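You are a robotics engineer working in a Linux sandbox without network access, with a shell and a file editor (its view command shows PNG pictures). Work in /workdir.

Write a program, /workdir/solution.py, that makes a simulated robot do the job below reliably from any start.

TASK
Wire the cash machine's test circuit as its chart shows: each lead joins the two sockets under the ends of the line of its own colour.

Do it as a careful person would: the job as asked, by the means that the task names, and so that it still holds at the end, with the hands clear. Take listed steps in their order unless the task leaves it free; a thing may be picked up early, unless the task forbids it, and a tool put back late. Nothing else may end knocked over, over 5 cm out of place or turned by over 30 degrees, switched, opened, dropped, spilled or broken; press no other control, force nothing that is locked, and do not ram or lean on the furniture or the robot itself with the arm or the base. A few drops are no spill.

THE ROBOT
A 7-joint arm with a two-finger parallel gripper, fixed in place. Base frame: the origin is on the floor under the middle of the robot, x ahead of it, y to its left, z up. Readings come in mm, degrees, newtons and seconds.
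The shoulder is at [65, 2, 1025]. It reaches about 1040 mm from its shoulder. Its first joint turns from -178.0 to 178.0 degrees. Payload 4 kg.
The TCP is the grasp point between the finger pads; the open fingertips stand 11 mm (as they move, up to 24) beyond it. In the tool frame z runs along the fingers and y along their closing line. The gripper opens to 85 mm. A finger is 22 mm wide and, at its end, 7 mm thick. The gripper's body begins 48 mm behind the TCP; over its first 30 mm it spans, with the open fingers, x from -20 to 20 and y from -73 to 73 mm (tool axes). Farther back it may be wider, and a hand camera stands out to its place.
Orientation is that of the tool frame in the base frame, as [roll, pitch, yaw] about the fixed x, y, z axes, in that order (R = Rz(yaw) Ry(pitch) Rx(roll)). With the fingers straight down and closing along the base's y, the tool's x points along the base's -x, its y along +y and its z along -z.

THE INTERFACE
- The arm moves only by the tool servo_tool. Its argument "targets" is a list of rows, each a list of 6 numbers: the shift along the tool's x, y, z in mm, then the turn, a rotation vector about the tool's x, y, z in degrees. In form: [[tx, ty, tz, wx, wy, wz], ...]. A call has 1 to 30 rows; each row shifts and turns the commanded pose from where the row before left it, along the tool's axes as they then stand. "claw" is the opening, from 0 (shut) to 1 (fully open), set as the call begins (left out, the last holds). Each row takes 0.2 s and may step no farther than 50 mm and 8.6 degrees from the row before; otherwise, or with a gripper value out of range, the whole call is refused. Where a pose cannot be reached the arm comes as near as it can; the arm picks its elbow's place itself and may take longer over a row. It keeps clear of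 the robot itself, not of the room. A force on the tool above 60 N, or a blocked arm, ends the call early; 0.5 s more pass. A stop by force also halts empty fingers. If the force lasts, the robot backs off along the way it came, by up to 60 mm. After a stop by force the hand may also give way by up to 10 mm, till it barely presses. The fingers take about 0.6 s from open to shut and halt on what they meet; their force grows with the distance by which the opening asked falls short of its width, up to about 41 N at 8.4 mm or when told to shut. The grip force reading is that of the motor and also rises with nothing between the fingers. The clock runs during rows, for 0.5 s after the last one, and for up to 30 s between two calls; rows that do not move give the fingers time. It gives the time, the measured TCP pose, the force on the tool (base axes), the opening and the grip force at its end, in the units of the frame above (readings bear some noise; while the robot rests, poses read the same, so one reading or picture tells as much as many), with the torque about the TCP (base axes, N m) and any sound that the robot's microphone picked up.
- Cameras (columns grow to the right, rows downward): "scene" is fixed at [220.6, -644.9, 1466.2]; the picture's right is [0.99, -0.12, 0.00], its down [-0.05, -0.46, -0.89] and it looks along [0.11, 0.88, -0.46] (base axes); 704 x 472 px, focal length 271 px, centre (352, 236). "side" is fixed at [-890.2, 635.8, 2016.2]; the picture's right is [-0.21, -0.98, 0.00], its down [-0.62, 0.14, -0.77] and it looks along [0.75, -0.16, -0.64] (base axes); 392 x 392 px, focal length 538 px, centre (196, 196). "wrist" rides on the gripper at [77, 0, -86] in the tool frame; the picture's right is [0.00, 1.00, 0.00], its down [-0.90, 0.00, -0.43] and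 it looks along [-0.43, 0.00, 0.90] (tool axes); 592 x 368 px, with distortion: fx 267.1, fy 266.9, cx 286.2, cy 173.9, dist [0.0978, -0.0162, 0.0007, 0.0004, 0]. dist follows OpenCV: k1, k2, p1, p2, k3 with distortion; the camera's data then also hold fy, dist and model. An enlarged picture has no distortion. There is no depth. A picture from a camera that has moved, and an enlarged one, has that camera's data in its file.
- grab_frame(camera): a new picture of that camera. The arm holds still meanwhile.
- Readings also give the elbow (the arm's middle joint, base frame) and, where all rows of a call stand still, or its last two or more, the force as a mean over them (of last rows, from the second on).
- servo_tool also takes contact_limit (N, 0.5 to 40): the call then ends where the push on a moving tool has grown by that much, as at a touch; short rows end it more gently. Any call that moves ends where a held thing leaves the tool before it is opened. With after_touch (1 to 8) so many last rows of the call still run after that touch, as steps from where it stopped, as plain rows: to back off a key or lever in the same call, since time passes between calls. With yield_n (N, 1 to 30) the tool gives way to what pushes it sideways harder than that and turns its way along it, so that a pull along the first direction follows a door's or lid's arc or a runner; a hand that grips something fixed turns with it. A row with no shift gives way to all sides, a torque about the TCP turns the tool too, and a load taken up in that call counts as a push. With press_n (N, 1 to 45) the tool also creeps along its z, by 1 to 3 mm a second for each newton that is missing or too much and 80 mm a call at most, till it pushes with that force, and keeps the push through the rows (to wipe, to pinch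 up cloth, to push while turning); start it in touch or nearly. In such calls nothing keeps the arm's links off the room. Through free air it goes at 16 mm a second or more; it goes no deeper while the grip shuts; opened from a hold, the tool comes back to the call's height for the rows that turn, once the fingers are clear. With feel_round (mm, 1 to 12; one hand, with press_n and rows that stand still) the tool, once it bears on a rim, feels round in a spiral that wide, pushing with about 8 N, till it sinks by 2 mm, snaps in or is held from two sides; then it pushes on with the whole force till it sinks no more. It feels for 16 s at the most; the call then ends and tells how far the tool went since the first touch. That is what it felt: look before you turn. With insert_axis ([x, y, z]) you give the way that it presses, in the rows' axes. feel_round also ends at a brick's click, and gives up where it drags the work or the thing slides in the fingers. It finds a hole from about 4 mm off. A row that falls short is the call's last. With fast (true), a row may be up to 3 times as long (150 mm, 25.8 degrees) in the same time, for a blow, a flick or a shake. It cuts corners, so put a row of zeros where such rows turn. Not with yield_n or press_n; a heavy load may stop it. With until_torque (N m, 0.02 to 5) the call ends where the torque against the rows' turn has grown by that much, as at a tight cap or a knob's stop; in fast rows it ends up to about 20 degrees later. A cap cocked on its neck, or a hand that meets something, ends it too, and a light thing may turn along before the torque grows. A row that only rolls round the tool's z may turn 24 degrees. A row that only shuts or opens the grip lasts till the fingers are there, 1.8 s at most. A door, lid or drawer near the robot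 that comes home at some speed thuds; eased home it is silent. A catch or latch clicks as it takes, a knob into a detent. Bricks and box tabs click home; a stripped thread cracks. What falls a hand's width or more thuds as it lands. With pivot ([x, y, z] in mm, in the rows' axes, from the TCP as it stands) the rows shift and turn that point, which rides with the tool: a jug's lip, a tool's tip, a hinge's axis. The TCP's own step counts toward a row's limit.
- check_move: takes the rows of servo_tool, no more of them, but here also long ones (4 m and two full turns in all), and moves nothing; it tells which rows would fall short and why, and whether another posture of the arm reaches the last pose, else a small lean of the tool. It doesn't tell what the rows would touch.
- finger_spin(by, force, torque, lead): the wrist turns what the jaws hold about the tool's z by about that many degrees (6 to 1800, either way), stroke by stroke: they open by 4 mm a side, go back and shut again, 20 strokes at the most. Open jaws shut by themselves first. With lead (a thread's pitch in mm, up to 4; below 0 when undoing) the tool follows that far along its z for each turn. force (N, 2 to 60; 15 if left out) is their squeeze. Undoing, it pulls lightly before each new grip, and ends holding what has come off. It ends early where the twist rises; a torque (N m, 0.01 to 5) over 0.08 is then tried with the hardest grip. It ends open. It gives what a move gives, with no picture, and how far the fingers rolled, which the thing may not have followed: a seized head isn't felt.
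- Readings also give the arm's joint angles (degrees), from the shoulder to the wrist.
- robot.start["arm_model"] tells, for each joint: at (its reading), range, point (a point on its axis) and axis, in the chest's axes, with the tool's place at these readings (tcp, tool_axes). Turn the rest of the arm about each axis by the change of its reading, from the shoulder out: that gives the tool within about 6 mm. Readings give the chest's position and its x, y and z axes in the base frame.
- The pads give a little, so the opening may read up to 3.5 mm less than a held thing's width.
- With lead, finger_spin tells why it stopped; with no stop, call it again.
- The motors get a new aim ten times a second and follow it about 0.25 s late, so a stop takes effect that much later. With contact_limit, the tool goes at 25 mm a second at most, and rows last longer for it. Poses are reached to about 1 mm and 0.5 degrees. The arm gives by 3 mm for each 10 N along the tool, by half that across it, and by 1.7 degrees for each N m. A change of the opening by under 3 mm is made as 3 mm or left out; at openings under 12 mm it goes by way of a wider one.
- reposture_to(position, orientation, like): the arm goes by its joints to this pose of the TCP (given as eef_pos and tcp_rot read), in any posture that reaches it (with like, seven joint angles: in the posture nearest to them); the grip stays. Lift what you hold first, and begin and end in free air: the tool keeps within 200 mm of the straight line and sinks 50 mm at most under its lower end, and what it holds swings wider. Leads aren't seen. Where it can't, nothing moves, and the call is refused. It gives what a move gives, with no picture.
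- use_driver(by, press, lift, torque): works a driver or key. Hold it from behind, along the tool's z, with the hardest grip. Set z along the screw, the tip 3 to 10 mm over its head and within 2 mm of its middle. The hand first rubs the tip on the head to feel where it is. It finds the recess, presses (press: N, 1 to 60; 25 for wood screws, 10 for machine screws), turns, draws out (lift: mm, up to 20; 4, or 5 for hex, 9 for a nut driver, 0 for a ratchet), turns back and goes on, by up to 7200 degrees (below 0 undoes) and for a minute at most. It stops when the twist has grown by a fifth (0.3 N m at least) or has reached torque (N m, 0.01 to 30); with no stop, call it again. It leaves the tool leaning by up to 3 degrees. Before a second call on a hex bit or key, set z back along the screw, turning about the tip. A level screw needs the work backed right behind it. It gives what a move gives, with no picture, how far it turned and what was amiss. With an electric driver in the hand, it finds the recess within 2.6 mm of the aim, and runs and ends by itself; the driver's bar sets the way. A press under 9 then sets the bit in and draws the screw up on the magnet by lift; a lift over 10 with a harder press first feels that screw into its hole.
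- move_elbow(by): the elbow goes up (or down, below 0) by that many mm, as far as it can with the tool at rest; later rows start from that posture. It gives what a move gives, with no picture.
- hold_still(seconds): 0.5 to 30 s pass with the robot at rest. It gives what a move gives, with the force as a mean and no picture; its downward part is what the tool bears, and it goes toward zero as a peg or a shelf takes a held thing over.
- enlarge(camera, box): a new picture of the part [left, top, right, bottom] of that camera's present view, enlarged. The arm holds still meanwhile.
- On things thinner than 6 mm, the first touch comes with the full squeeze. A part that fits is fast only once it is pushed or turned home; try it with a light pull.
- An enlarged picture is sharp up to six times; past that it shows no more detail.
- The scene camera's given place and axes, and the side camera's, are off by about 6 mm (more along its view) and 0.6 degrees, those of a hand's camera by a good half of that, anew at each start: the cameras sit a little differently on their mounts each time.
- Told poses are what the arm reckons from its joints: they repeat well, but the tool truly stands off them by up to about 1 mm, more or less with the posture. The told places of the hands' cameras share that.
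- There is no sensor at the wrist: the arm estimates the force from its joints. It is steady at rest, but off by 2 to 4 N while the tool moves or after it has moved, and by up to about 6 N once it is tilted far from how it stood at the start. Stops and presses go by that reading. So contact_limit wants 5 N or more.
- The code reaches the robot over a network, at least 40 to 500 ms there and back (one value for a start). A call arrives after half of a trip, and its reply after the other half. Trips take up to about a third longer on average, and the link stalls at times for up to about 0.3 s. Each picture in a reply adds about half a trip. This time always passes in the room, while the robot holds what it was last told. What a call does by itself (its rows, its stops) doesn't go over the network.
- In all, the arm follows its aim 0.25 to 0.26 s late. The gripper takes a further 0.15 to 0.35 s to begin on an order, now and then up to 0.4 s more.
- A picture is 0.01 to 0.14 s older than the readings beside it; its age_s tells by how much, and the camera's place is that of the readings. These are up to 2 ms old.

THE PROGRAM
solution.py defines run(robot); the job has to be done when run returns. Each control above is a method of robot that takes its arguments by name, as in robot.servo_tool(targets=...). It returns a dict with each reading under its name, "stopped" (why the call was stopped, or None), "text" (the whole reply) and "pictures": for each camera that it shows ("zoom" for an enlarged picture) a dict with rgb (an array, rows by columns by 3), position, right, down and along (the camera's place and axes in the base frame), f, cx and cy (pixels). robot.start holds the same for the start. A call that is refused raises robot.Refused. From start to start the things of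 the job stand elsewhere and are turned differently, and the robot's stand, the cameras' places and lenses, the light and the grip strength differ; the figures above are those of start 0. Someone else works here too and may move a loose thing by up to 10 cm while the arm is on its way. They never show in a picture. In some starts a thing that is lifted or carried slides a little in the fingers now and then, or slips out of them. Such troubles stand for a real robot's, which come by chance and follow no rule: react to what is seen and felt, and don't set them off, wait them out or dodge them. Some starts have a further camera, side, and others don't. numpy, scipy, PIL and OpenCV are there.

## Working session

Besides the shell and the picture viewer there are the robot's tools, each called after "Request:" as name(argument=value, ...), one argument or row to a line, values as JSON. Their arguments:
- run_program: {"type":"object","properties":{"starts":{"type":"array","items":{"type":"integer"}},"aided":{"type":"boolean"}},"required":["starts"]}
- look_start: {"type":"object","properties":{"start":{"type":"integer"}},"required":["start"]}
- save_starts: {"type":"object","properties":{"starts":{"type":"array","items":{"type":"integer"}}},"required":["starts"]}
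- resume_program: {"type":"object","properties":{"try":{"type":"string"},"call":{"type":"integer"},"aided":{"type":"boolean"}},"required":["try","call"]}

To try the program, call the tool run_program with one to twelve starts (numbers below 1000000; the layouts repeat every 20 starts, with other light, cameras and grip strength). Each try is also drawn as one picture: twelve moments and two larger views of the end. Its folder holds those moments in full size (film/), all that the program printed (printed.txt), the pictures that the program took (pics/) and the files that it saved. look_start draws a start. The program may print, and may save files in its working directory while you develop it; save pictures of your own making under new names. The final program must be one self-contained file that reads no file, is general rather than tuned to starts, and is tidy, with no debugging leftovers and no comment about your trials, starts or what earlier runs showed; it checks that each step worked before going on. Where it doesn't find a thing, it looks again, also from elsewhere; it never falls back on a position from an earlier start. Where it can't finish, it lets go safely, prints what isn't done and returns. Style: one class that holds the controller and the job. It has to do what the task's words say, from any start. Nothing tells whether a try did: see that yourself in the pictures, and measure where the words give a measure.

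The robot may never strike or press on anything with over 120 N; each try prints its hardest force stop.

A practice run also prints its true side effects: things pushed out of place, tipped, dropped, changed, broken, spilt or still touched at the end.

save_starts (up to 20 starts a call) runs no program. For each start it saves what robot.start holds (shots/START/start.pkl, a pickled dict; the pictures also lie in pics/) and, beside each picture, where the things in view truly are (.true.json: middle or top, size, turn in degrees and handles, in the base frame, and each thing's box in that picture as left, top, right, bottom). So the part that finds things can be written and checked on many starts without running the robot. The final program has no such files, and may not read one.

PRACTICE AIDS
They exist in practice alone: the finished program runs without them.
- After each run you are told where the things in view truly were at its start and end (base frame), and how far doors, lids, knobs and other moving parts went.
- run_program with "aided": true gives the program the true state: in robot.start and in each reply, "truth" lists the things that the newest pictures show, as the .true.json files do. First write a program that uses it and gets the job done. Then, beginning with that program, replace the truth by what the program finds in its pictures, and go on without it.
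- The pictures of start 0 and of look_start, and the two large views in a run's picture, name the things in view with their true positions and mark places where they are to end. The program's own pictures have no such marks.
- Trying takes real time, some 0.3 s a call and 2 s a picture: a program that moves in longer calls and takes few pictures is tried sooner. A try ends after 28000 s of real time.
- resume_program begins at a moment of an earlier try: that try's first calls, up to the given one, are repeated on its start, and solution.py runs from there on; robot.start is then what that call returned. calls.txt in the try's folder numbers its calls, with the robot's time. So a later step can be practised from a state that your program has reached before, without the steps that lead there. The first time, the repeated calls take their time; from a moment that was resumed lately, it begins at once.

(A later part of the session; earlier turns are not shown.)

```bash
cd /workdir && wc -l w/main.py && sed -n 1,330p w/main.py
```

```text
971 w/main.py
"""Wire the test circuit as its chart shows."""
from collections import Counter, namedtuple

import cv2
import numpy as np
from scipy.optimize import least_squares
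from scipy.spatial.transform import Rotation

# The rig's frame has its origin on the board under the middle of the socket row, x along the row
# to the right, y into the panel and z up.  A heading is a turn about z; 0 faces the panel.
# Lengths are in mm and angles in degrees.
EX, EY, EZ = np.eye(3)
PITCH, SOCKET_Z = 48.0, 30.0
SOCKETS = np.array([[(k - 3.5) * PITCH, 0.0, SOCKET_Z] for k in range(8)])
CHART_DOTS = SOCKETS + [0.0, 56.0, 49.5]
BUTTON = np.array([48.0, 28.0, 62.0])
BOARD_LOW, BOARD_HIGH, BOARD_THICKNESS = np.array([-415.0, -148.0]), np.array([415.0, 65.0]), 16.0
SHELF_HALF_WIDTH, SHELF_FRONT = 432.0, -184.0
BENCH_Z = 755.0
COLOURS = ("red", "yellow", "blue", "black")

# Fixed things as (x from, x to, y from, y to, top): the panel, its parts, the chart and the wall.
FIXTURES = ((-200, 200, 0, 60, 48), (-200, 200, 12, 60, 70), (-205, 205, 54, 62, 165), (-900, 900, 110, 900, 900))
# The nearly shut hand in layers, as (behind, ahead, half width, height over the fingertips).
HAND = ((11, 11, 23.5, 0), (14, 14, 47, 40), (20, 20, 66, 60), (97, 54, 40, 108))
FINGER_REACH, NARROW, CAMERA = 24.0, 17.0, np.array([77.0, 0.0, -86.0])
SHOULDER, ARM_LENGTH, HAND_LENGTH = np.array([65.0, 0.0, 1025.0]), 725.0, 306.0

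# A plug's place is the middle of its body, and it heads the way its pin points.
PLUG_RADIUS, HALF_BODY, PIN, TAIL, CABLE_LENGTH = 6.0, 14.0, 14.0, 24.0, 290.0
GRIP_BACK, GRIP_ABOVE = 4.5, 18.3
SURVEY_Z, HOVER_ABOVE, CARRY_Z, UNROLL_Z, LANE_Y = 240.0, 94.0, 75.0, 180.0, -70.0
MOST_STEPS = 50

Plug = namedtuple("Plug", "score colour at heading")
Hold = namedtuple("Hold", "forward below droop")     # a held plug's middle from the tool, and its tilt nose down
Sheet = namedtuple("Sheet", "points step maps")     # colour maps of a level rectangle, seen from above


class Stuck(Exception):
    """The job can't go on."""


def turn_z(angle):
    return Rotation.from_euler("z", angle, degrees=True).as_matrix()


def ahead(heading):
    return np.array([-np.sin(np.radians(heading)), np.cos(np.radians(heading)), 0.0])


def wrap(angle):
    return (angle + 180) % 360 - 180


def ramp(value, low, high):
    return np.clip((value - low) / (high - low), 0, 1)


def tool_axes(heading, lean=0.0):
    """The tool's -x along the heading, the fingers straight down or leaning their tips that way."""
    upright = np.array([[0.0, -1.0, 0.0], [-1.0, 0.0, 0.0], [0.0, 0.0, -1.0]])
    return Rotation.from_euler("xz", [lean, heading], degrees=True).as_matrix() @ upright


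def project(view, points):
    """Pixels of points."""
    q = (np.asarray(points, float) - view["at"]) @ view["axes"].T
    depth = np.maximum(q[..., 2], 1.0)
    x, y = np.clip(q[..., 0] / depth, -2, 2), np.clip(q[..., 1] / depth, -2, 2)
    k1, k2, p1, p2, _ = view["dist"]
    r2 = x * x + y * y
    gain = 1 + r2 * (k1 + k2 * np.minimum(r2, 2.0))
    x, y = (x * gain + 2 * p1 * x * y + p2 * (r2 + 2 * x * x),
            y * gain + p1 * (r2 + 2 * y * y) + 2 * p2 * x * y)
    lens = view["lens"]
    return np.stack([lens[0, 2] + lens[0, 0] * x, lens[1, 2] + lens[1, 1] * y], -1)


def cast(view, pixels, level):
    """Where the rays of pixels come down to a level."""
    flat = cv2.undistortPoints(np.asarray(pixels, float).reshape(-1, 1, 2), view["lens"], view["dist"])[:, 0]
    rays = np.c_[flat, np.ones(len(flat))] @ view["axes"]
    return view["at"] + rays * ((level - view["at"][2]) / rays[:, 2])[:, None]


def sample(image, pixels):
    pixels = pixels.astype(np.float32)
    return cv2.remap(image, pixels[..., 0], pixels[..., 1], cv2.INTER_LINEAR)


def grid(centre, across, down, width, height, step):
    """Points of a rectangle about a centre, as rows and columns."""
    a = np.arange(-round(width / 2 / step), round(width / 2 / step) + 1) * step
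    b = np.arange(-round(height / 2 / step), round(height / 2 / step) + 1) * step
    return centre + a[None, :, None] * across + b[:, None, None] * down


def strip(centre, heading, length, width, step=1.0):
    """Points of a level rectangle whose rows follow one another along a heading."""
    return grid(centre, ahead(heading - 90), ahead(heading), width, length, step)


def corners(low, high):
    return np.array([[x, y, z] for x in (low[0], high[0]) for y in (low[1], high[1]) for z in (low[2], high[2])], float)


def hidden(points, eye, low, high):
    """Which points a box hides from an eye."""
    ways = points - eye + 1e-9
    near, far = (low - eye) / ways, (high - eye) / ways
    return np.maximum(np.minimum(near, far).max(-1), 0) < np.minimum(np.maximum(near, far).min(-1), 1)


def read(sheet, image, points):
    """The values that an image of a sheet has at points."""
    return sample(image, (points - sheet.points[0, 0])[..., :2] * [1, -1] / sheet.step)


def peak(score):
    """The row and column of an image's highest hill, between pixels."""
    rows, columns = np.indices(score.shape)
    row, column = np.unravel_index(score.argmax(), score.shape)
    weight = np.clip(score - score.max() + 0.03, 0, None) * (np.hypot(rows - row, columns - column) < 8)
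    return np.average(rows, weights=weight), np.average(columns, weights=weight)


def find_ring(view, centre, reach):
    """The middle of the white socket ring near a point of the panel's face, and how well it matches."""
    step = 0.25
    radius = np.linalg.norm(grid(np.zeros(3), EX, EZ, 20, 20, step / 4), axis=2)
    ring = np.select([radius < 2.3, radius < 3, radius < 7.6, radius < 8.2], [0.15, 0.6, 1.0, 0.1], 0.45)
    ring = cv2.GaussianBlur(ring.astype(np.float32), (0, 0), 1.2 / step)[::4, ::4].copy()
    patch = sample(view["rgb"], project(view, grid(centre, EX, -EZ, 20 + 2 * reach, 20 + 2 * reach, step)))
    score = cv2.matchTemplate(patch[..., 2].astype(np.float32), ring, cv2.TM_CCOEFF_NORMED)
    row, column = peak(score)
    return centre + (column * step - reach) * EX - (row * step - reach) * EZ, score.max()


def colour_maps(patch, wood, step, on_wood=True):
    """How much each pixel of a patch looks like each lead, judged against the board's wood."""
    smooth = cv2.GaussianBlur(patch.astype(np.float32), (0, 0), 0.4 / step)
    red, green, blue = cv2.split(np.log((smooth + 3) / wood).astype(np.float32))
    bright, grey, window = np.maximum(red, green), blue - red, np.ones((int(22 / step) | 1,) * 2)
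    darker = cv2.morphologyEx(bright, cv2.MORPH_BLACKHAT, window)
    greyer = cv2.morphologyEx(np.clip(grey, 0, 0.5), cv2.MORPH_TOPHAT, window)
    maps = {"red": ramp(red - green, 0.25, 0.55), "blue": ramp(grey, 0.65, 1.15)}
    maps["yellow"] = ramp(green - blue, 0.35, 0.7) * (1 - maps["red"]) * (1 - on_wood * ramp(darker, 0.4, 0.75))
    in_light = ramp(darker + np.where(on_wood, 1.2 * greyer, -0.1), 0.7, 1.05) * ramp(grey, -0.35, -0.1)
    in_shadow = on_wood * ramp(grey, 0.1, 0.22) * ramp(-bright, 0.85, 1.1)
    coloured = cv2.dilate(np.maximum(maps["red"], maps["blue"]), np.ones((int(2 / step) | 1,) * 2))
    maps["black"] = np.maximum(in_light, in_shadow) * (1 - coloured)
    return {colour: image.astype(np.float32) for colour, image in maps.items()}


def plug_template(heading, step):
    """Weights that reward a body with its cable behind it and bare ground beside and ahead of it."""
    local = grid(np.zeros(3), EX, -EY, 70, 70, step) @ turn_z(heading)
    aside, along = abs(local[..., 0]), local[..., 1]

    def box(back, front, inner, outer):
        inside = np.minimum.reduce([along - back, front - along, aside - inner, outer - aside])
        inside = ramp(inside, -step / 2, step / 2)
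        return inside / inside.sum()

    return (box(-15.5, 16.5, -9, 6) - 0.7 * box(-16, 16, 7, 11) - 0.5 * box(17, 23, -9, 6)
            + 0.4 * box(-34, -17, -9, 2) - 0.3 * box(-26, -17, 5, 9)).astype(np.float32)


def match_plugs(sheet, colour, headings, count):
    """The places in a sheet, best first, that look most like a plug of a colour."""
    scores = np.array([cv2.filter2D(sheet.maps[colour], -1, plug_template(heading, sheet.step),
                                    borderType=cv2.BORDER_CONSTANT) for heading in headings])
    best, plugs = scores.max(0), []
    for _ in range(count):
        row, column = peak(best)
        heading = headings[scores[:, round(row), round(column)].argmax()]
        at = sheet.points[0, 0] + sheet.step * (column * EX - row * EY)
        plugs.append(Plug(float(best.max()), colour, at, wrap(heading)))
        offsets = abs((sheet.points - at) @ turn_z(heading))
        best[(offsets[..., 0] < 10) & (offsets[..., 1] < 32)] = -1
    return plugs


def rises(profile, width):
    """By how much a profile is higher over so many samples before each place than after it."""
    return np.convolve(np.pad(profile, width, "edge"), np.r_[-np.ones(width), np.ones(width)] / width, "valid")[:-1]


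def fit_hold(front, sleeve, height):
    """The hold in which a plug's front edge and its sleeve's end show so far ahead of the tool.

    It was gripped with the tool at that height over the ground, on which it then lay flat or with its nose.
    """
    droops = np.arange(-15, 31)
    sin, cos = np.sin(np.radians(droops)), np.cos(np.radians(droops))
    below = height - PLUG_RADIUS - np.maximum.reduce([0 * sin, HALF_BODY * sin, (HALF_BODY + PIN) * sin - 4])

    def forward(seen, along, over):
        depth = (below + along * sin - over * cos - CAMERA[2]) / (GRIP_ABOVE - CAMERA[2])
        return (seen + CAMERA[0]) * depth - CAMERA[0] - along * cos - over * sin

    by_front, by_sleeve = forward(front, HALF_BODY, 5.7), forward(sleeve, -23.0, -0.7)
    best = (np.maximum(abs(by_front - by_sleeve) - 0.9, 0) + 0.01 * abs(droops)).argmin()
    return Hold(by_front[best], below[best], droops[best])


def pin_tip(hold, lean):
    """The way from the tool to the tip of a held plug's pin, when the tool faces the panel and leans so far."""
    middle = tool_axes(0, lean) @ [-hold.forward, 0, hold.below]
    return middle - (HALF_BODY + PIN) * tool_axes(0, lean - hold.droop)[:, 0]


def any_lead(sheet, but=None):
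    return np.maximum.reduce([image for colour, image in sheet.maps.items() if colour != but])


def trace_cable(sheet, colour, point, heading):
    """Points of a cable, 5 mm apart, from a point on against its heading; each with its heading back to there."""
    image = cv2.GaussianBlur(np.maximum(sheet.maps[colour], 0.3 * any_lead(sheet)), (0, 0), 1.2 / sheet.step)
    bends, cable, blind = np.arange(-36, 37, 4), [], 0
    while len(cable) < CABLE_LENGTH / 5 and blind < 14:
        rays = np.array([point - np.arange(3, 15)[:, None] * ahead(heading + bend) for bend in bends])
        support = read(sheet, image, rays).mean(1)
        heading += bends[(support - 0.002 * abs(bends)).argmax()]
        point = point - 5 * ahead(heading)
        blind = 0 if read(sheet, image, point[None, None]) > 0.4 else blind + (1 if support.max() > 0.15 else 3)
        cable.append((point, heading, blind))
    while cable and cable[-1][2]:
        cable.pop()
    return [step[:2] for step in cable]


def lies_under(sheet, colour, other):
    """Whether a lead is seen in pieces, with another lead between them."""
    mask = (sheet.maps[colour] > 0.6).astype(np.uint8)
    count, labels, stats, _ = cv2.connectedComponentsWithStats(mask, connectivity=4)
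    near = sum(cv2.dilate((labels == k).astype(np.uint8), np.ones((15, 15)))
               for k in range(1, count) if stats[k, 4] > 60)
    return ((near > 1) * sheet.maps[other]).sum() > 6


def clutter(sheet, centre, heading, inner):
    """How much of any lead lies where the fingers would come down, from that far off their middle outward."""
    outer = NARROW / 2 + 8.5
    return sum(read(sheet, any_lead(sheet), strip(centre + side * (inner + outer) / 2 * ahead(heading - 90),
                                                  heading, 24, outer - inner)).mean() for side in (-1, 1))


def bare_distance(sheet, but=None):
    """An image of the distance to the nearest lead; of the lead of one colour only the plugs count."""
    taken = any_lead(sheet, but)
    if but is not None:
        taken = np.maximum(taken, cv2.morphologyEx(sheet.maps[but], cv2.MORPH_OPEN, np.ones((7, 7))))
    return cv2.distanceTransform((taken < 0.6).astype(np.uint8), cv2.DIST_L2, 5) * sheet.step


def on_board(points, margin):
    return ((BOARD_LOW - margin < points[..., :2]) & (points[..., :2] < BOARD_HIGH + margin)).all(-1)


def ground(point):
    """The level of the board, or of the shelf beside it, under a point."""
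    return 0.0 if on_board(point, 3) else -BOARD_THICKNESS


def clearance(point, heading):
    """The room between the fixtures and a hand whose fingertips are down at a point."""
    room = np.inf
    for behind, before, half_width, height in HAND:
        layer = strip(point + (before - behind) / 2 * ahead(heading), heading, behind + before, 2 * half_width, 3.0)
        x, y = layer[..., 0], layer[..., 1]
        for x0, x1, y0, y1, top in FIXTURES:
            if ground(point) + height < top:
                room = min(room, np.hypot(x - np.clip(x, x0, x1), y - np.clip(y, y0, y1)).min())
    return room


def grip_point(plug):
    return plug.at - GRIP_BACK * ahead(plug.heading)


def at_height(point, z):
    return np.array([point[0], point[1], z], float)


class Wiring:
    def __init__(self, robot):
        self.robot = robot
        self.reading = robot.start
        self.rig = np.zeros(4)          # x, y, z and turn of the rig's frame in the base frame
        self.cam_error = np.zeros(6)    # shift and turn of the hand camera, in its own axes
        self.aim = self.base_pose()     # the commanded pose
        self.heading = 0.0              # the commanded heading, counted through whole turns
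        self.lean = 0.0                 # the lean that the tool is to have
        self.snaps = 0                  # how many snaps have been heard
        self.wood = None                # the board's colour
        self.chart = []                 # the colour that belongs in each socket
        self.seated = set()             # the sockets that hold their plug
        self.board = None               # the newest sheet of the whole board
        self.lead = None                # the colour of the lead that was handled last
        self.setbacks = Counter()       # failed steps of each lead since its last success
        self.pinched = {colour: [] for colour in COLOURS}       # where each cable has been taken

    # ---- frames and pictures

    def base_pose(self):
        return (np.array(self.reading["eef_pos"], float),
                Rotation.from_euler("xyz", self.reading["tcp_rot"], degrees=True).as_matrix())

    def to_base(self, place, axes):
        turn = turn_z(self.rig[3])
        return turn @ place + self.rig[:3], turn @ axes

    def to_rig(self, place, axes):
        turn = turn_z(self.rig[3])
        return turn.T @ (place - self.rig[:3]), turn.T @ axes

    def place(self):
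        """The measured place of the tool in the rig's frame."""
        return self.to_rig(*self.base_pose())[0]

    def commanded(self, about=None):
        """The commanded place in the rig's frame, and the heading, within half a turn of a given or the last one."""
        place, axes = self.to_rig(*self.aim)
        about = self.heading if about is None else about
        return place, about + wrap(np.degrees(np.arctan2(-axes[1, 1], -axes[0, 1])) - about)

    def view(self, picture, rig=None, cam_error=None):
        """A picture with its camera's corrected place and axes in the rig's frame."""
```

```bash
cd /workdir && sed -n 330,660p w/main.py
```

```text
        """A picture with its camera's corrected place and axes in the rig's frame."""
        rig = self.rig if rig is None else rig
        error = self.cam_error if cam_error is None else cam_error
        axes = np.array([picture["right"], picture["down"], picture["along"]], float)
        at = np.array(picture["position"], float) + error[:3] @ axes
        axes = Rotation.from_rotvec(error[3:], degrees=True).as_matrix() @ axes
        turn = turn_z(rig[3])
        lens = np.array([[picture["f"], 0, picture["cx"] - 0.5],
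                         [0, picture.get("fy", picture["f"]), picture["cy"] - 0.5], [0, 0, 1.0]])
        return {"at": (at - rig[:3]) @ turn, "axes": axes @ turn, "lens": lens, "rgb": picture["rgb"],
                "dist": np.array(picture.get("dist", np.zeros(5)), float)}

    def hand_view(self):
        """The hand camera as it stands now, without a new picture."""
        first = self.robot.start["pictures"]["wrist"]
        start_axes = Rotation.from_euler("xyz", self.robot.start["tcp_rot"], degrees=True).as_matrix()
        place, axes = self.base_pose()
        turn = axes @ start_axes.T
        moved = {key: turn @ first[key] for key in ("right", "down", "along")}
        moved["position"] = place + turn @ (first["position"] - np.array(self.robot.start["eef_pos"]))
        return self.view({**first, **moved})

    def photo(self, points):
        """A picture from the hand camera, enlarged as far as still holds the points."""
        hand = self.hand_view()
        pixels = project(hand, points).reshape(-1, 2)
        size = np.array(hand["rgb"].shape[1::-1])
        low, high = np.clip(pixels.min(0), 0, size), np.clip(pixels.max(0), 0, size)
        half = size / 2 * np.clip(((high - low) / size).max(), 1 / 6, 0.98)
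        middle = np.clip((low + high) / 2, half, size - half)
        box = [int(round(v)) for v in (*(middle - half), *(middle + half))]
        return self.robot.enlarge(camera="wrist", box=box)["pictures"]["zoom"]

    def sheet(self, centre, width, depth, step, blanked=()):
        """Photograph a level rectangle; the hand, the panel and the plugs in the blanked sockets count as bare."""
        points = grid(centre, EX, -EY, width, depth, step)
        place, axes = self.to_rig(*self.base_pose())
        local = (points - place) @ axes - CAMERA
        fingertip = FINGER_REACH - 13 * (self.reading["gripper_width"] / 85) ** 2
        seen = -local[..., 0] / local[..., 2] < (CAMERA[0] - 13) / (fingertip - CAMERA[2])
        view = self.view(self.photo(points[seen][::7]))
        pixels = project(view, points)
        seen &= (abs(pixels * 2 / view["rgb"].shape[1::-1] - 1) < 0.99).all(2)
        seen &= (abs(points[..., 0]) < SHELF_HALF_WIDTH) & (points[..., 1] > SHELF_FRONT)
        boxes = [((x0, y0, 0), (x1, y1, top)) for x0, x1, y0, y1, top in FIXTURES if centre[2] < SOCKET_Z]
        for low, high in boxes + [(SOCKETS[k] - [8, 30, 8], SOCKETS[k] + [8, 0, 8]) for k in blanked]:
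            seen &= ~hidden(points, view["at"], low, high)
        patch = sample(view["rgb"], pixels)
        if self.wood is None:
            self.wood = np.median(patch[seen], axis=0) + 3
        patch[~seen] = np.median(patch[seen], axis=0)
        return Sheet(points, step, colour_maps(patch, self.wood, step, on_board(points, -1)))

    # ---- moving

    def servo(self, rows, **options):
        """One servo call; False where the arm was stopped or fell short."""
        self.reading = self.robot.servo_tool(targets=rows, **options)
        self.snaps += "snap" in str(self.reading.get("heard"))
        if self.reading["stopped"] or "out of reach" in self.reading["text"]:
            self.aim = self.base_pose()
            return False
        return True

    def reachable(self, place):
        """A place, lowered as far as needed for the upright tool to reach it."""
        span = np.linalg.norm((self.to_base(place, np.eye(3))[0] - SHOULDER)[:2])
        ceiling = SHOULDER[2] + np.sqrt(max(ARM_LENGTH ** 2 - span ** 2, 0)) - HAND_LENGTH - self.rig[2]
        return at_height(place, min(place[2], max(ceiling, FINGER_REACH + 30)))

    def go(self, place, heading, step=35.0, opening=None, **options):
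        """Move straight to a place and heading; False where the arm was stopped or fell short."""
        if opening is not None:
            options["claw"] = opening / 85
        for _ in range(3):
            start, first = self.commanded()
            count = int(max(np.linalg.norm(self.reachable(place) - start) / step, abs(heading - first) / 7)) + 1
            rows = []
            for state in np.linspace([*start, first], [*self.reachable(place), heading], count + 1)[1:]:
                at, axes = self.to_base(self.reachable(state[:3]), tool_axes(state[3], self.lean))
                row = np.r_[(at - self.aim[0]) @ self.aim[1],
                            Rotation.from_matrix(self.aim[1].T @ axes).as_rotvec(degrees=True)]
                parts = int(max(np.linalg.norm(row[:3]) / 48, np.linalg.norm(row[3:]) / 8)) + 1
                rows += [(row / parts).tolist()] * parts
                self.aim = at, axes
            if all(self.servo(rows[k:k + 24], **options) for k in range(0, len(rows), 24)):
                self.heading = heading
                return True
            self.heading = self.commanded((first + heading) / 2)[1]
            if self.reading["stopped"]:
                break
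            self.raise_elbow()
        return False

    def settle(self, place, heading, within):
        """Bring the tool, in free air, to within so many mm of a place."""
        for _ in range(4):
            if np.linalg.norm(self.place() - place) < within:
                return True
            self.aim = self.base_pose()
            self.go(place, heading)
        return np.linalg.norm(self.place() - place) < 2 * within

    def fly(self, place, heading, opening):
        """Move the empty hand to a place: over the top of everything, unless the way lies before the panel."""
        here, place = self.place(), self.reachable(place)
        low_way = max(here[1], place[1]) < -10 and abs(self.heading) + abs(heading) < 10
        height = max(here[2], place[2], 100 if low_way else 205)
        stops = [(at_height(here, height), self.heading)] * int(height > here[2] + 3)
        stops += [(at_height(place, height), heading)] * int(height > place[2] + 3) + [(place, heading)]
        return all(self.go(*stop, opening=opening) for stop in stops) and self.settle(place, heading, 3.0)

    def set_fingers(self, opening):
        self.servo([[0.0] * 6], claw=opening / 85)
        self.servo([[0.0] * 6] * 2)

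    def raise_elbow(self):
        self.reading = self.robot.move_elbow(by=200)

    def wrist_angle(self, place, heading):
        """About what the last joint would read at a place and heading."""
        bearings = [np.degrees(np.arctan2(p[1], p[0] - SHOULDER[0]))
                    for p in (self.base_pose()[0], self.to_base(place, np.eye(3))[0])]
        return self.reading["joint angles"][6] + heading - self.heading + bearings[0] - bearings[1]

    def hand_heading(self, place, heading):
        """The heading nearest to the given one that the wrist can take at a place, or None if that is far off."""
        for turned in sorted((wrap(heading) + turns for turns in (-360, 0, 360)), key=abs):
            angle = self.wrist_angle(place, turned)
            excess = angle - np.clip(angle, -170, 170)
            if abs(excess) < 10 and abs(turned) < 215:
                return turned - excess
        return None

    def reposture(self):
        """Take the posture with the wrist turned over, in which the last joint is at mid range for plugging."""
        bearing = self.rig[3] + 90
        _, axes = self.to_base(np.zeros(3), tool_axes(0))
        angles = Rotation.from_matrix(axes).as_euler("xyz", degrees=True).tolist()
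        for height in (360, 300, 420):
            for reach in (380, 400, 350, 420, 440):
                place = turn_z(bearing) @ [reach, 0, 0] + [SHOULDER[0], 0, self.rig[2] + height]
                try:
                    self.reading = self.robot.reposture_to(position=place.tolist(), orientation=angles,
                                                           like=[bearing + 45, 25, 55, 95, 150, -60, 30])
                except self.robot.Refused:
                    continue
                self.aim, self.heading = self.base_pose(), 0.0
                if not self.reading["stopped"]:
                    self.raise_elbow()
                    return True
        return False

    # ---- finding the rig and reading its chart

    def button_places(self, pictures):
        """Places in reach, best first, where pictures show something like the panel's green button."""
        found = []
        for picture in pictures:
            view = self.view(picture, np.zeros(4), np.zeros(6))
            red, green, blue = cv2.split(cv2.GaussianBlur(view["rgb"].astype(np.float32), (0, 0), 0.7))
            mask = (green > 1.12 * red) & (green > 1.6 * blue) & (green > 45)
            count, _, _, middles = cv2.connectedComponentsWithStats(mask.astype(np.uint8))
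            if count > 1:
                found += [p for p in cast(view, middles[1:], BENCH_Z + BUTTON[2]) if 400 < np.hypot(*p[:2]) < 900]
        return sorted(found, key=lambda p: -sum(np.linalg.norm(p - q) < 50 for q in found))

    def socket_row(self, picture):
        """The rig's frame from a row of eight evenly spaced white rings, or None."""
        view = self.view(picture)
        red, _, blue = cv2.split(cv2.GaussianBlur(view["rgb"].astype(np.float32), (0, 0), 1.0))
        paleness = (blue + 5) / (red + 5)
        ring = 16 * view["lens"][0, 0] / np.linalg.norm(view["at"])
        wood = cv2.medianBlur(np.clip(paleness * 160, 0, 255).astype(np.uint8), int(ring * 1.5) * 2 + 1) / 160
        mask = (paleness > 1.3 * wood) & (red > 0.6 * cv2.blur(red, (int(2 * ring),) * 2))
        _, _, stats, middles = cv2.connectedComponentsWithStats(mask.astype(np.uint8))
        fits = (stats[:, 4] > 0.1 * ring ** 2) & (stats[:, 2:4].max(1) < 1.7 * ring)
        if fits.sum() < 8:
            return None
        points = cast(view, middles[fits], SOCKET_Z)
        best, row = 4.0, None
        for a in points:
            for b in points[(points[:, 0] > a[0] + 150) & (abs(np.linalg.norm(points - a, axis=1) / PITCH - 7) < 2)]:
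                misses = np.linalg.norm(np.linspace(a, b, 8)[:, None] - points, axis=2).min(1)
                if np.sort(misses)[-2] < best:
                    best, row = np.sort(misses)[-2], np.array([a, b])
        if row is None:
            return None
        a, b = view["at"] + (row - view["at"]) * 7 * PITCH / np.linalg.norm(row[1] - row[0])
        origin, _ = self.to_base((a + b) / 2 - SOCKET_Z * EZ, np.eye(3))
        return np.array([*origin, self.rig[3] + np.degrees(np.arctan2(b[1] - a[1], b[0] - a[0]))])

    def find_rig(self):
        """Look for the socket row at each likely place of the button, then all round the robot, and measure it."""
        places = self.button_places(self.robot.start["pictures"].values())[:3]
        places += [turn_z(bearing) @ [550, 0, 0] + SHOULDER[0] * EX for bearing in (0, 25, 50, 75, -25, -50, -75)]
        for place in places:
            turn = np.degrees(np.arctan2(place[1], place[0] - SHOULDER[0])) - 90
            guess = self.rig = np.array([*(place - turn_z(turn) @ BUTTON)[:2], BENCH_Z, turn])
            if not self.reposture():
                continue
            for spot, half_width in (([0, -60, 260], 240), ([0, -110, 300], 400), ([0, -20, 300], 400)):
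                self.fly(np.array(spot, float), 0, opening=85)
                rig = self.socket_row(self.photo(corners((-half_width, -90, 0), (half_width, 90, SOCKET_Z))))
                if rig is not None:
                    self.rig = rig
                    if self.calibrate():
                        return
                    self.go(at_height(self.place(), SURVEY_Z), self.heading)
                    self.rig, self.cam_error, self.wood = guess, np.zeros(6), None
        raise Stuck("the panel with the sockets wasn't found")

    def fit_cameras(self, pictures, board_z, reach):
        """Fit the rig's frame and the hand camera's error to the rings in pictures; gives the mean miss."""
        sights = []
        for number, picture in enumerate(pictures):
            view = self.view(picture)
            for socket in SOCKETS:
                if (abs(project(view, socket) * 2 / view["rgb"].shape[1::-1] - 1) < 0.95).all():
                    middle, score = find_ring(view, socket, reach)
                    if score > 0.72:
                        sights.append((number, socket, project(view, middle)))
        if len(sights) < 2 * len(pictures):
            return np.inf

        def misses(x):
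            views = [self.view(picture, x[:4], x[4:]) for picture in pictures]
            rings = [(project(views[n], socket) - pixel) * np.linalg.norm(views[n]["at"] - socket)
                     / views[n]["lens"][0, 0] for n, socket, pixel in sights]
            return np.r_[x[4:7] * 0.05, x[7:] * 0.8, 0 if board_z is None else (x[2] - board_z) * 3, np.ravel(rings)]

        fit = least_squares(misses, np.r_[self.rig, self.cam_error], loss="soft_l1", f_scale=0.7)
        self.rig, self.cam_error = fit.x[:4], fit.x[4:]
        return abs(fit.fun[7:]).mean()

    def touch_board(self):
        """The board's height in the base frame, felt with the shut fingertips at a bare place; None if not felt."""
        bare = bare_distance(self.board)
        spots = grid(np.array([0, -85, 0.0]), EX, EY, 300, 70, 10).reshape(-1, 1, 3)
        spot = spots[(np.minimum(read(self.board, bare, spots), 35) - 0.02 * abs(spots[..., 0])).argmax(), 0]
        self.fly(at_height(spot, FINGER_REACH + 18), 0, opening=0)
        felt = not self.go(at_height(spot, FINGER_REACH - 16), 0, step=2, contact_limit=6)
        level = self.reading["eef_pos"][2] - FINGER_REACH
        self.go(at_height(spot, CARRY_Z), 0)
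        return level if felt else None

    def calibrate(self):
        """Measure the rig and the hand camera by the sockets, seen from far and near, and by a touch; True if it fits."""
        pictures = []

        def look(views):
            for x, y, z, heading, sockets in views:
                self.fly(np.array([x, y, z], float), heading, opening=85)
                pictures.append(self.photo([SOCKETS[k] + [a, 0, a] for k in sockets for a in (-20, 20)]))

        look([(x, -60, 220, 0, range(8)) for x in (0, -240, 240)] + [(0, -60, 120, 0, range(8))])
        if self.fit_cameras(pictures, None, 10) > 2.5:
            return False
        self.survey()
        board_z = self.touch_board()
        if board_z is None:
            return False
        self.fit_cameras(pictures, board_z, 10)
        look([(-130, -65, 100, -50, range(4)), (-144, -30, 65, 0, (0, 1)), (0, -30, 65, 0, (3, 4)),
              (144, -30, 65, 0, (6, 7)), (130, -65, 100, 50, range(4, 8))])
        self.fit_cameras(pictures, board_z, 10)
        return self.fit_cameras(pictures, board_z, 4) < 0.8

    def read_chart(self):
        """The colours of the line ends over the sockets: two of each."""
        for spot in ([0, -20, SURVEY_Z], [0, -5, 215], [40, -10, 270], [-40, -10, 270]):
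            self.fly(np.array(spot, float), 0, opening=85)
            points = grid(CHART_DOTS.mean(0), EX, -EZ, 390, 44, 0.5)
            view = self.view(self.photo(points[::8, ::8]))
            maps = colour_maps(sample(view["rgb"], project(view, points)), self.wood, 0.5)
            row, columns = len(points) // 2, np.round((CHART_DOTS[:, 0] - points[0, 0, 0]) / 0.5).astype(int)
            dots = [{c: maps[c][row - 6:row + 7, k - 6:k + 7].mean() for c in COLOURS} for k in columns]
            self.chart = [max(dot, key=dot.get) for dot in dots]
            if all(max(dot.values()) > 0.5 for dot in dots) and all(self.chart.count(c) == 2 for c in COLOURS):
                return
        raise Stuck("the chart couldn't be read")

    # ---- finding the plugs

    def sockets(self, colour, seated):
        """The sockets of a lead that hold their plug, or those that don't."""
        return [k for k, wanted in enumerate(self.chart) if wanted == colour and (k in self.seated) == seated]

    def survey(self):
        """Photograph the whole board; gives the loose plugs of each unfinished lead."""
        points = grid(np.array([0, -60, PLUG_RADIUS]), EX, -EY, 900, 260, 1.0)
        self.board = Sheet(points, 1.0, {c: np.zeros(points.shape[:2], np.float32) for c in COLOURS})
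        for x in (0, -270, 270) if self.wood is None else sorted((-270, 0, 270), reverse=self.place()[0] > 0):
            if not self.fly(np.array([x, -70, SURVEY_Z]), 0, opening=85):
                continue
            part = self.sheet(np.array([1.15 * x, -60, PLUG_RADIUS]), 380, 260, 1.0, self.seated)
            own = np.clip(np.round(points[0, :, 0] / 270), -1, 1) * 270 == x
            for colour in COLOURS:
                self.board.maps[colour][:, own] = read(part, part.maps[colour], points[:, own])
            if x == 0 and self.reading["joint angles"][2] > 45:
                self.raise_elbow()
        found = {colour: match_plugs(self.board, colour, np.arange(0, 360, 10), len(self.sockets(colour, False)))
                 for colour in COLOURS if self.sockets(colour, False)}
        return {colour: [plug._replace(at=plug.at + ground(plug.at) * EZ) for plug in plugs if plug.score > 0.75]
                for colour, plugs in found.items()}

    def look_down(self, point, heading):
        """A fine sheet of the surroundings of a point, from over it with the fingers ready; None if out of reach."""
        above = point + HOVER_ABOVE * EZ
        if self.reachable(above)[2] < above[2] - 25 or not self.fly(above, heading, opening=NARROW):
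            return None
        return self.sheet(point, 90, 90, 0.5, self.seated if point[2] < SOCKET_Z else ())

    def grippable(self, sheet, plug):
        point = grip_point(plug)
        return (self.hand_heading(point, plug.heading) is not None and clearance(point, plug.heading) > 3
                and clutter(sheet, point, plug.heading, PLUG_RADIUS + 3) < 0.55)

    def choose_lead(self, plugs):
        """The lead to work on: one that is begun, else one that lies on top, spans wide and has a free way."""
        def cost(colour):
            left, right = SOCKETS[[k for k, wanted in enumerate(self.chart) if wanted == colour], 0]
            others = [plug.at[0] for other in plugs if other != colour for plug in plugs[other]]
            way = [left, right] + [plug.at[0] for plug in plugs[colour]]
            crossed = sum((min(way) < x < max(way)) + 2 * (left - 25 < x < right + 25) for x in others)
            covered = any(lies_under(self.board, colour, other) for other in plugs if other != colour)
            return (20 * len(self.sockets(colour, False)) + 16 * covered + crossed - (right - left) / 8
                    + 4 * self.setbacks[colour] + 5 * (not plugs[colour]) - 14 * (colour == self.lead))

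        return min(plugs, key=cost)
```

```bash
cd /workdir && sed -n 660,1100p w/main.py; cat w/ed.py; cat w/dev.py
```

```text
    def choose_plug(self, plugs):
        """The plug of a lead to take first: one that can be gripped, lies in the open and far from the panel."""
        def cost(plug):
            crowding = clutter(self.board, grip_point(plug), plug.heading, PLUG_RADIUS + 3)
            return plug.at[1] + 100 * crowding + 200 * (not self.grippable(self.board, plug))

        return min(plugs, key=cost, default=None)

    def socket_for(self, plug):
        """The open socket that leaves the lead in a loop without a twist."""
        sockets = self.sockets(plug.colour, False)
        middle = np.average(self.board.points.reshape(-1, 3), 0, self.board.maps[plug.colour].ravel())
        return sockets[0] if (middle - plug.at) @ ahead(plug.heading - 90) > 0 else sockets[-1]

    def loose_end(self, colour, plug):
        """Points of a lead's cable from its loose end on, each with its heading and its length from that end."""
        if plug is not None:
            cable = trace_cable(self.board, colour, plug.at - TAIL * ahead(plug.heading), plug.heading)
            return [(point, heading, 5.0 * n) for n, (point, heading) in enumerate(cable, 1)]
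        for socket in self.sockets(colour, True):
            across = strip(at_height(SOCKETS[socket], PLUG_RADIUS) - 36 * EY, 0, 0, 30)
            own = read(self.board, self.board.maps[colour], across)[0] + 1e-6
            cable = trace_cable(self.board, colour, np.average(across[0], 0, own), 0.0)
            return [(point, heading + 180, CABLE_LENGTH - 5.0 * n) for n, (point, heading) in enumerate(cable, 1)][::-1]
        return []

    def open_place(self, colour, point, heading, length):
        """Where to put down a lead that is held so far behind its plug's middle, for the plug to lie free."""
        bare = bare_distance(self.board, but=colour)
        spots = grid(np.array([0, -105, PLUG_RADIUS]), EX, EY, 780, 110, 10).reshape(-1, 3)
        options = []
        for turned in range(-120, 121, 15):
            plugs = spots + length * ahead(turned)
            room = read(self.board, bare, plugs[:, None] + np.arange(-24, 25, 8)[:, None] * ahead(turned)).min(1)
            cost = (0.5 * np.linalg.norm((spots - point)[:, :2], axis=1) + 0.6 * abs(wrap(turned - heading))
                    - 6 * np.minimum(room, 24) + 5 * np.maximum(abs(plugs[:, :2] - [0, -90]) - [370, 20], 0).sum(1))
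            for socket in self.sockets(colour, True):
                tail = SOCKETS[socket] - (HALF_BODY + TAIL) * EY
                cost += 5 * np.maximum(np.linalg.norm(spots - tail, axis=1) + length - (CABLE_LENGTH - 50), 0)
                cost += 0.6 * abs(turned + 0.25 * (plugs[:, 0] - tail[0]))
            options.append((cost.min(), spots[cost.argmin()], turned))
        return min(options, key=lambda option: option[0])[1:]

    # ---- handling

    def pinch(self, point, heading, z):
        """Lower the open fingers round a point to the height z, or onto what lies low there, and shut them."""
        self.go(at_height(point, z + 40), heading, step=25)
        self.settle(at_height(point, z + 40), heading, 1.3)
        if not self.go(at_height(point, z), heading, step=4, contact_limit=6):
            if self.place()[2] > max(z, FINGER_REACH) + 5.5:
                return None
            self.go(at_height(point, self.place()[2] + 0.5), heading)
        self.set_fingers(0)
        return self.reading["gripper_width"]

    def let_go(self):
        """Open the fingers where they are and lift them clear."""
        self.set_fingers(NARROW + 4)
        self.go(self.place() + 20 * EZ, self.heading, step=10)
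        self.lean = 0.0
        self.go(at_height(self.place(), max(110, self.place()[2])), self.heading)

    def set_down(self, point, heading):
        """Carry what is held to a point, lower it to the board and let go."""
        angle = self.wrist_angle(point, heading)
        heading += np.clip(angle, -168, 168) - angle
        if self.go(at_height(point, self.place()[2]), heading, step=10, contact_limit=12):
            self.go(at_height(point, ground(point) + FINGER_REACH + 1.5), heading, step=4, contact_limit=6)
        else:
            self.go(at_height(self.place(), FINGER_REACH + 6), self.heading, step=4, contact_limit=6)
        self.let_go()

    def pinch_plug(self, point, heading):
        """Shut the fingers on a plug's body at a point; they let go again unless they feel its width."""
        width = self.pinch(point, heading, point[2] + GRIP_ABOVE)
        if width is None or abs(width - 2 * PLUG_RADIUS - 0.2) > 1.0:
            self.let_go()
            return False
        return True

    def take_cable(self, colour, point, heading):
        """Pinch a lead's cable where it runs along a heading near a point."""
        point = at_height(point, ground(point) + 2)
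        sheet = self.look_down(point, heading)
        if sheet is None:
            return False
        image = cv2.GaussianBlur(sheet.maps[colour], (0, 0), 3)
        lines = [(point + aside * ahead(heading - 90), heading + turn)
                 for aside in np.arange(-12, 12.1, 0.5) for turn in (-15, -8, 0, 8, 15)]
        support = [read(sheet, image, strip(middle, turned, 20, 0)).mean() for middle, turned in lines]
        if max(support) < 0.4:
            return False
        point, heading = lines[np.argmax(support)]
        width = self.pinch(point, heading, ground(point) + FINGER_REACH + 0.3)
        if width is None or not 1 < width < 5.5:
            self.let_go()
            return False
        return True

    def free(self, colour, plug):
        """Take a lead by its cable near a plug that can't be gripped or isn't seen, and lay that plug in the open."""
        options = []
        for point, along, length in self.loose_end(colour, plug):
            mine = read(self.board, self.board.maps[colour], strip(point, along, 24, 0)).mean()
            cost = 0.1 * length + 60 * clutter(self.board, point, along, 5) + 30 * (1 - mine)
            cost += 6 * sum(np.linalg.norm(point - tried) < 15 for tried in self.pinched[colour])
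            for heading in (wrap(along), wrap(along + 180)):
                if length > 12 and abs(self.wrist_angle(point, heading)) < 155 and clearance(point, heading) > 6:
                    options.append((cost + abs(heading) / 60, point, heading, along, length))
        if not options:
            return False
        _, point, heading, along, length = min(options, key=lambda option: option[0])
        self.pinched[colour].append(point)
        if not self.take_cable(colour, point, heading):
            return False
        goal, turned = self.open_place(colour, point, along, min(length, 80) + TAIL)
        lifted = at_height(self.place(), FINGER_REACH + 30 + 0.6 * min(length, 100))
        self.go(lifted, self.heading, step=5, contact_limit=12)
        self.go(self.place() + min(-55 - lifted[1], 0) * EY, self.heading, step=10, contact_limit=12)
        self.set_down(goal, self.heading + wrap(turned - along))
        return True

    def in_hand(self, colour, height):
        """How the plug that was gripped with the tool at a height sits in the fingers; None if it isn't seen."""
        place, axes = self.to_rig(*self.base_pose())
        step = 0.2
        points = grid(place + GRIP_ABOVE * axes[:, 2] - 3 * axes[:, 0], axes[:, 1], axes[:, 0], 12, 72, step)
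        along, across = (place - points[:, 0]) @ axes[:, 0], (points[0] - place) @ axes[:, 1]
        view = self.view(self.photo(points[::8, ::8]))
        patch = sample(view["rgb"], project(view, points))
        if colour == "black":
            red = np.log(cv2.GaussianBlur(patch[..., 0].astype(np.float32), (0, 0), 1) + 3)
            own = ramp(np.percentile(red, 85) - red, 0.5, 0.9)
        else:
            own = colour_maps(patch, self.wood, step, on_wood=False)[colour]
        aside = abs(across - np.average(across, weights=own[abs(along + 21) < 3].mean(0) ** 2 + 1e-9))
        edge = -rises(own[:, aside < 2.2].mean(1), 12) * (abs(along - 23) < 11)
        if edge.max() < 0.35:
            return None
        front = along[edge.argmax()]
        edge = rises(own[:, abs(aside - 2.3) < 0.6].mean(1), 5) * (abs(front - along - 39) < 7.5)
        return fit_hold(front, along[edge.argmax()], height)

    def push_home(self, socket, hold, forces):
        """Push the held plug level into a socket, feeling for the hole if it misses; True where it snaps in."""
        self.lean, snaps = max(hold.droop, -5.0), self.snaps
        touch = SOCKETS[socket] - pin_tip(hold, self.lean)
        if self.place()[1] < touch[1] - 6:
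            self.settle(touch - 10 * EY, 0, 0.8)
        for force in forces:
            depth = self.place()[1] - touch[1]
            line = touch if depth < 3 else self.place() - depth * EY
            self.go(line + max(depth, -3) * EY, 0, step=5)
            self.go(line + (PIN + 0.6 * force) * EY, 0, step=3, contact_limit=force)
            if self.snaps > snaps or self.place()[1] - touch[1] > PIN + 3:
                break
            if self.place()[1] - touch[1] < 3:
                self.go(touch - 3 * EY, 0)
                self.settle(touch - 3 * EY, 0, 1.5)
                axis = EY @ tool_axes(0, self.lean)
                self.servo([[0.0] * 6] * 5, press_n=22, feel_round=5, insert_axis=axis.tolist())
                self.aim = self.base_pose()
                if self.place()[1] - touch[1] < 3:
                    break
        self.go(self.place(), 0)
        return self.snaps > snaps

    def pin_is_in(self, colour, grip_height):
        """Whether the held plug's pin is deep enough in its socket to stay there."""
        hold = self.in_hand(colour, grip_height)
        return hold is not None and (self.place() + pin_tip(hold, self.lean))[1] > 8

    def take_plug(self, plug):
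        """Grip a lying plug and draw its pin from under other leads; gives the tool's height at the grip, or None."""
        point, along = grip_point(plug), ahead(plug.heading)
        if not self.pinch_plug(point, self.hand_heading(point, plug.heading)):
            return None
        grip_height = self.place()[2] - ground(plug.at)
        about_pin = strip(plug.at + 22 * along, plug.heading, 28, 12)
        if read(self.board, any_lead(self.board, but=plug.colour), about_pin).sum() > 15:
            self.go(self.place() + 2 * EZ - 24 * along, self.heading, step=4, contact_limit=8)
        return grip_height

    def holds_plug(self):
        return self.reading["gripper_width"] > 9

    def put_away(self, colour):
        """Lay the held plug in the open, to be taken anew."""
        if not self.holds_plug():
            return self.let_go()
        here = self.place()
        self.go(at_height(here, CARRY_Z), self.heading, step=10, contact_limit=12)
        self.set_down(*self.open_place(colour, here, self.heading, GRIP_BACK))

    def carry(self, goal, height):
        """Lift the held plug so high and take it along the lane to a goal; False if it is lost or its lead catches."""
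        here, heading = self.place(), self.heading
        way = [(at_height(here, height), heading), (np.array([here[0], min(here[1], LANE_Y), height]), heading),
               (np.array([goal[0], LANE_Y, height]), 0), (at_height(goal, CARRY_Z), 0), (goal, 0)]
        return all(self.holds_plug() and self.go(*stop, step=10, contact_limit=12) for stop in way)

    def plug_in(self, colour, socket, grip_height):
        """Carry the held plug before its socket and push it home; a lead's first plug goes high, to unroll it."""
        before = SOCKETS[socket] + [0, -(HALF_BODY + PIN + 20), GRIP_ABOVE]
        heights = (CARRY_Z if self.sockets(colour, True) else UNROLL_Z, CARRY_Z)
        if any(self.carry(before, height) for height in heights) and self.holds_plug():
            hold = self.in_hand(colour, grip_height)
            if hold is not None and -2 < hold.forward < 12:
                snapped = self.push_home(socket, hold, forces=(22, 26, 32))
                if snapped or self.pin_is_in(colour, grip_height):
                    self.let_go()
                    return self.check_socket(socket, press=not snapped)
                self.go(self.place() + (before[1] - self.place()[1]) * EY, 0, step=5)
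                self.lean = 0.0
        self.put_away(colour)
        return False

    def stands_out(self, socket):
        """By how much the plug that is seen in a socket is short of home; None if the right plug isn't seen there."""
        colour, home = self.chart[socket], SOCKETS[socket] - HALF_BODY * EY
        sheet = self.look_down(home - GRIP_BACK * EY, 0)
        if sheet is None:
            return None
        near = sheet._replace(maps={colour: sheet.maps[colour] * (abs(sheet.points[..., 0] - home[0]) < 12)})
        plug = match_plugs(near, colour, np.arange(-6, 7, 3), 1)[0]
        aside, short, _ = home - plug.at
        return short if plug.score > 0.65 and abs(aside) < 3 and short < PIN else None

    def check_socket(self, socket, press):
        """Make sure that a socket holds its plug right home, if asked after one more push in a fresh grip.

        A plug that stands out is pushed again and at last drawn out; one that isn't seen is felt for.
        """
        self.seated.discard(socket)
        for attempt in range(3):
            short = self.stands_out(socket)
            if short is not None and short < 1.5 and not (press and attempt == 0):
                self.seated.add(socket)
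                break
            middle = SOCKETS[socket] - (HALF_BODY + (short or 0)) * EY
            if not self.pinch_plug(middle - GRIP_BACK * EY, 0):
                if short is None:
                    break
            elif attempt == 2:
                self.go(self.place() - 30 * EY, 0, step=3)
                self.put_away(self.chart[socket])
            else:
                hold = Hold(middle[1] - self.place()[1], self.place()[2] - SOCKET_Z, 0.0)
                self.push_home(socket, hold, forces=(24 + 8 * attempt,))
                self.let_go()
                if short is None:
                    self.seated.add(socket)
                    break
        return socket in self.seated

    # ---- the job

    def advance(self):
        """Look at the board and do the next step: plug one end in, or lay it free."""
        plugs = self.survey()
        colour = self.lead = self.choose_lead(plugs)
        plug = self.choose_plug(plugs[colour])
        self.setbacks[colour] += 1
        if plug is not None and self.grippable(self.board, plug):
            point, socket = grip_point(plug), self.socket_for(plug)
            sheet = self.look_down(point, self.hand_heading(point, plug.heading))
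            if sheet is not None:
                near = match_plugs(sheet, colour, plug.heading + np.arange(-20, 21, 2), 1)[0]
                if near.score < 0.8 or np.linalg.norm(near.at - plug.at) > 15:
                    if self.setbacks[colour] % 2:
                        return
                elif self.grippable(sheet, near) and (grip_height := self.take_plug(near)):
                    if self.plug_in(colour, socket, grip_height):
                        self.setbacks[colour] = 0
                    return
        self.free(colour, plug)

    def wire(self):
        """Plug in lead after lead, until a last push and look at every socket finds it right."""
        self.find_rig()
        self.read_chart()
        for _ in range(MOST_STEPS):
            if len(self.seated) < len(SOCKETS):
                self.advance()
            elif all([self.check_socket(k, press=True) for k in range(len(SOCKETS))]):
                return
        raise Stuck("the plugs wouldn't all go in")

    def withdraw(self):
        """Put down whatever is held and take the open hand clear."""
        if self.wood is None:
            return
        if 1 < self.reading["gripper_width"] < NARROW - 3:
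            self.lean = 0.0
            self.go(self.place() + min(LANE_Y - self.place()[1], 0) * EY, self.heading, step=5, contact_limit=30)
            self.set_down(self.place(), self.heading)
        self.fly(np.array([0, -90, SURVEY_Z]), 0, opening=85)

    def run(self):
        try:
            self.wire()
            print("Done: all eight plugs are in their sockets.")
        except (Stuck, self.robot.Refused) as trouble:
            open_sockets = [f"{k + 1} ({colour})" for k, colour in enumerate(self.chart) if k not in self.seated]
            print(f"Not done: {trouble}. Sockets left open, from the left: {', '.join(open_sockets) or 'all'}.")
        self.withdraw()


def run(robot):
    Wiring(robot).run()
s=open('/workdir/w/main.py').read()
def rep(a,b,n=1):
    global s
    assert s.count(a)==n,(s.count(a),a)
    s=s.replace(a,b)
def between(a,b,new):
    global s
    i=s.index(a); k=s.index(b,i); s=s[:i]+new+s[k:]
def save(): open('/workdir/w/main.py','w').write(s); open('/workdir/solution.py','w').write(s+open('/workdir/w/dev.py').read())


import pickle, time, traceback
_LOG=[]; _TXT=[]
def _f(v):
    if isinstance(v,Plug): return '%s%.2f(%.1f,%.1f,%.0f)h%.0f'%(v.colour,v.score,*v.at,v.heading)
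    if isinstance(v,Hold): return 'hold(%.1f %.1f %d)'%v
    if isinstance(v,Sheet): return 'sheet'
    if isinstance(v,np.ndarray): return str(np.round(v,1).tolist())
    if isinstance(v,(float,np.floating)): return '%.1f'%v
    if isinstance(v,dict): return '{'+' '.join(_f(x) for x in v.values() if x)+'}'
    if isinstance(v,(list,tuple)): return '['+' '.join(_f(x) for x in v[:8])+']'
    return str(v)
class _Spy:
    def __init__(s,r): s.r=r; s.start=r.start; s.Refused=r.Refused; s.n=0; s.job=None
    def __getattr__(s,name):
        def call(**k):
            s.n+=1; o=getattr(s.r,name)(**k)
            if name in('enlarge','grab_frame'): return o
            j=s.job; old=j.reading; j.reading=o
            extra=[l for l in o['text'].split('\n') if not l.strip().startswith(('joints allow','mean force')) and l.split(':')[0] not in ('time_s','eef_pos','tcp_rot','force','moment','gripper_width','grip_force','joint angles','elbow','chest position','chest axes')]
            _TXT.append('    #%d %s %s t%.0f p%s aim%s h%.0f F%s w%.1f j%s %s'%(s.n,name[:6],{a:b for a,b in k.items() if a in('claw','contact_limit','feel_round')} or '',o['time_s'],_f(j.place()),_f(j.to_rig(*j.aim)[0]),j.heading,_f(np.array(o['force'])@turn_z(j.rig[3])),o['gripper_width'],[round(o['joint angles'][q]) for q in(2,6)],' | '.join(extra)[:260]))
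            j.reading=old
            return o
        return call
def _spy(name):
    f=getattr(Wiring,name)
    def g(s,*a,**k):
        if name in('free','plug_in','push_home','check_socket','set_down'): _TXT.append('> %s %s'%(name,_f(a)))
        r=f(s,*a,**k)
        if name=='photo':
            import sys
            _LOG.append(dict(n=s.robot.n,who=[sys._getframe(q).f_code.co_name for q in(1,2,3,4)],pic=r,reading=s.reading,rig=s.rig,cam=s.cam_error,wood=s.wood,seated=set(s.seated),heading=s.heading))
        elif name=='sheet': _LOG[-1]['args']=[set(x) if isinstance(x,set) else x for x in a]
        else:
            _TXT.append('< #%d %s %s = %s'%(s.robot.n,name,_f(a) if name not in('choose_lead','fit_cameras') else '',_f(r)))
            if name in('in_hand',): _LOG[-1]['args']=a; _LOG[-1]['out']=r and tuple(r)
        return r
    setattr(Wiring,name,g)
for _n in 'photo sheet survey choose_lead take_plug take_cable free plug_in push_home check_socket in_hand pinch open_place fit_cameras touch_board set_down put_away pin_is_in stands_out'.split():
    if hasattr(Wiring,_n): _spy(_n)
_mp=match_plugs
def match_plugs(sheet,c,h,n):
    r=_mp(sheet,c,h,n)
    if sheet.step<1: _TXT.append('  match %s clutter %.2f'%(_f(r[0]),clutter(sheet,grip_point(r[0]),r[0].heading,PLUG_RADIUS+3)))
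    return r
def run(robot):
    spy=_Spy(robot); j=spy.job=Wiring(spy)
    try: j.run()
    except Exception: print(traceback.format_exc()[-700:])
    L=[t for t in _TXT if t.startswith('<')]
    print('seated',len(j.seated),''.join(c[:3]+' ' for c in j.chart),{k:'%d/%d'%(sum(t.split()[2]==k and not t.endswith(('False','None')) for t in L),sum(t.split()[2]==k for t in L)) for k in('take_plug','free','plug_in','push_home','check_socket')},'snaps',j.snaps,'feel',sum('feel_round' in t for t in _TXT),'cpu %.0f'%time.process_time())
    open('log.txt','w').write('\n'.join(_TXT)+'\n'); pickle.dump((robot.start,_LOG),open('log.pkl','wb'))
```

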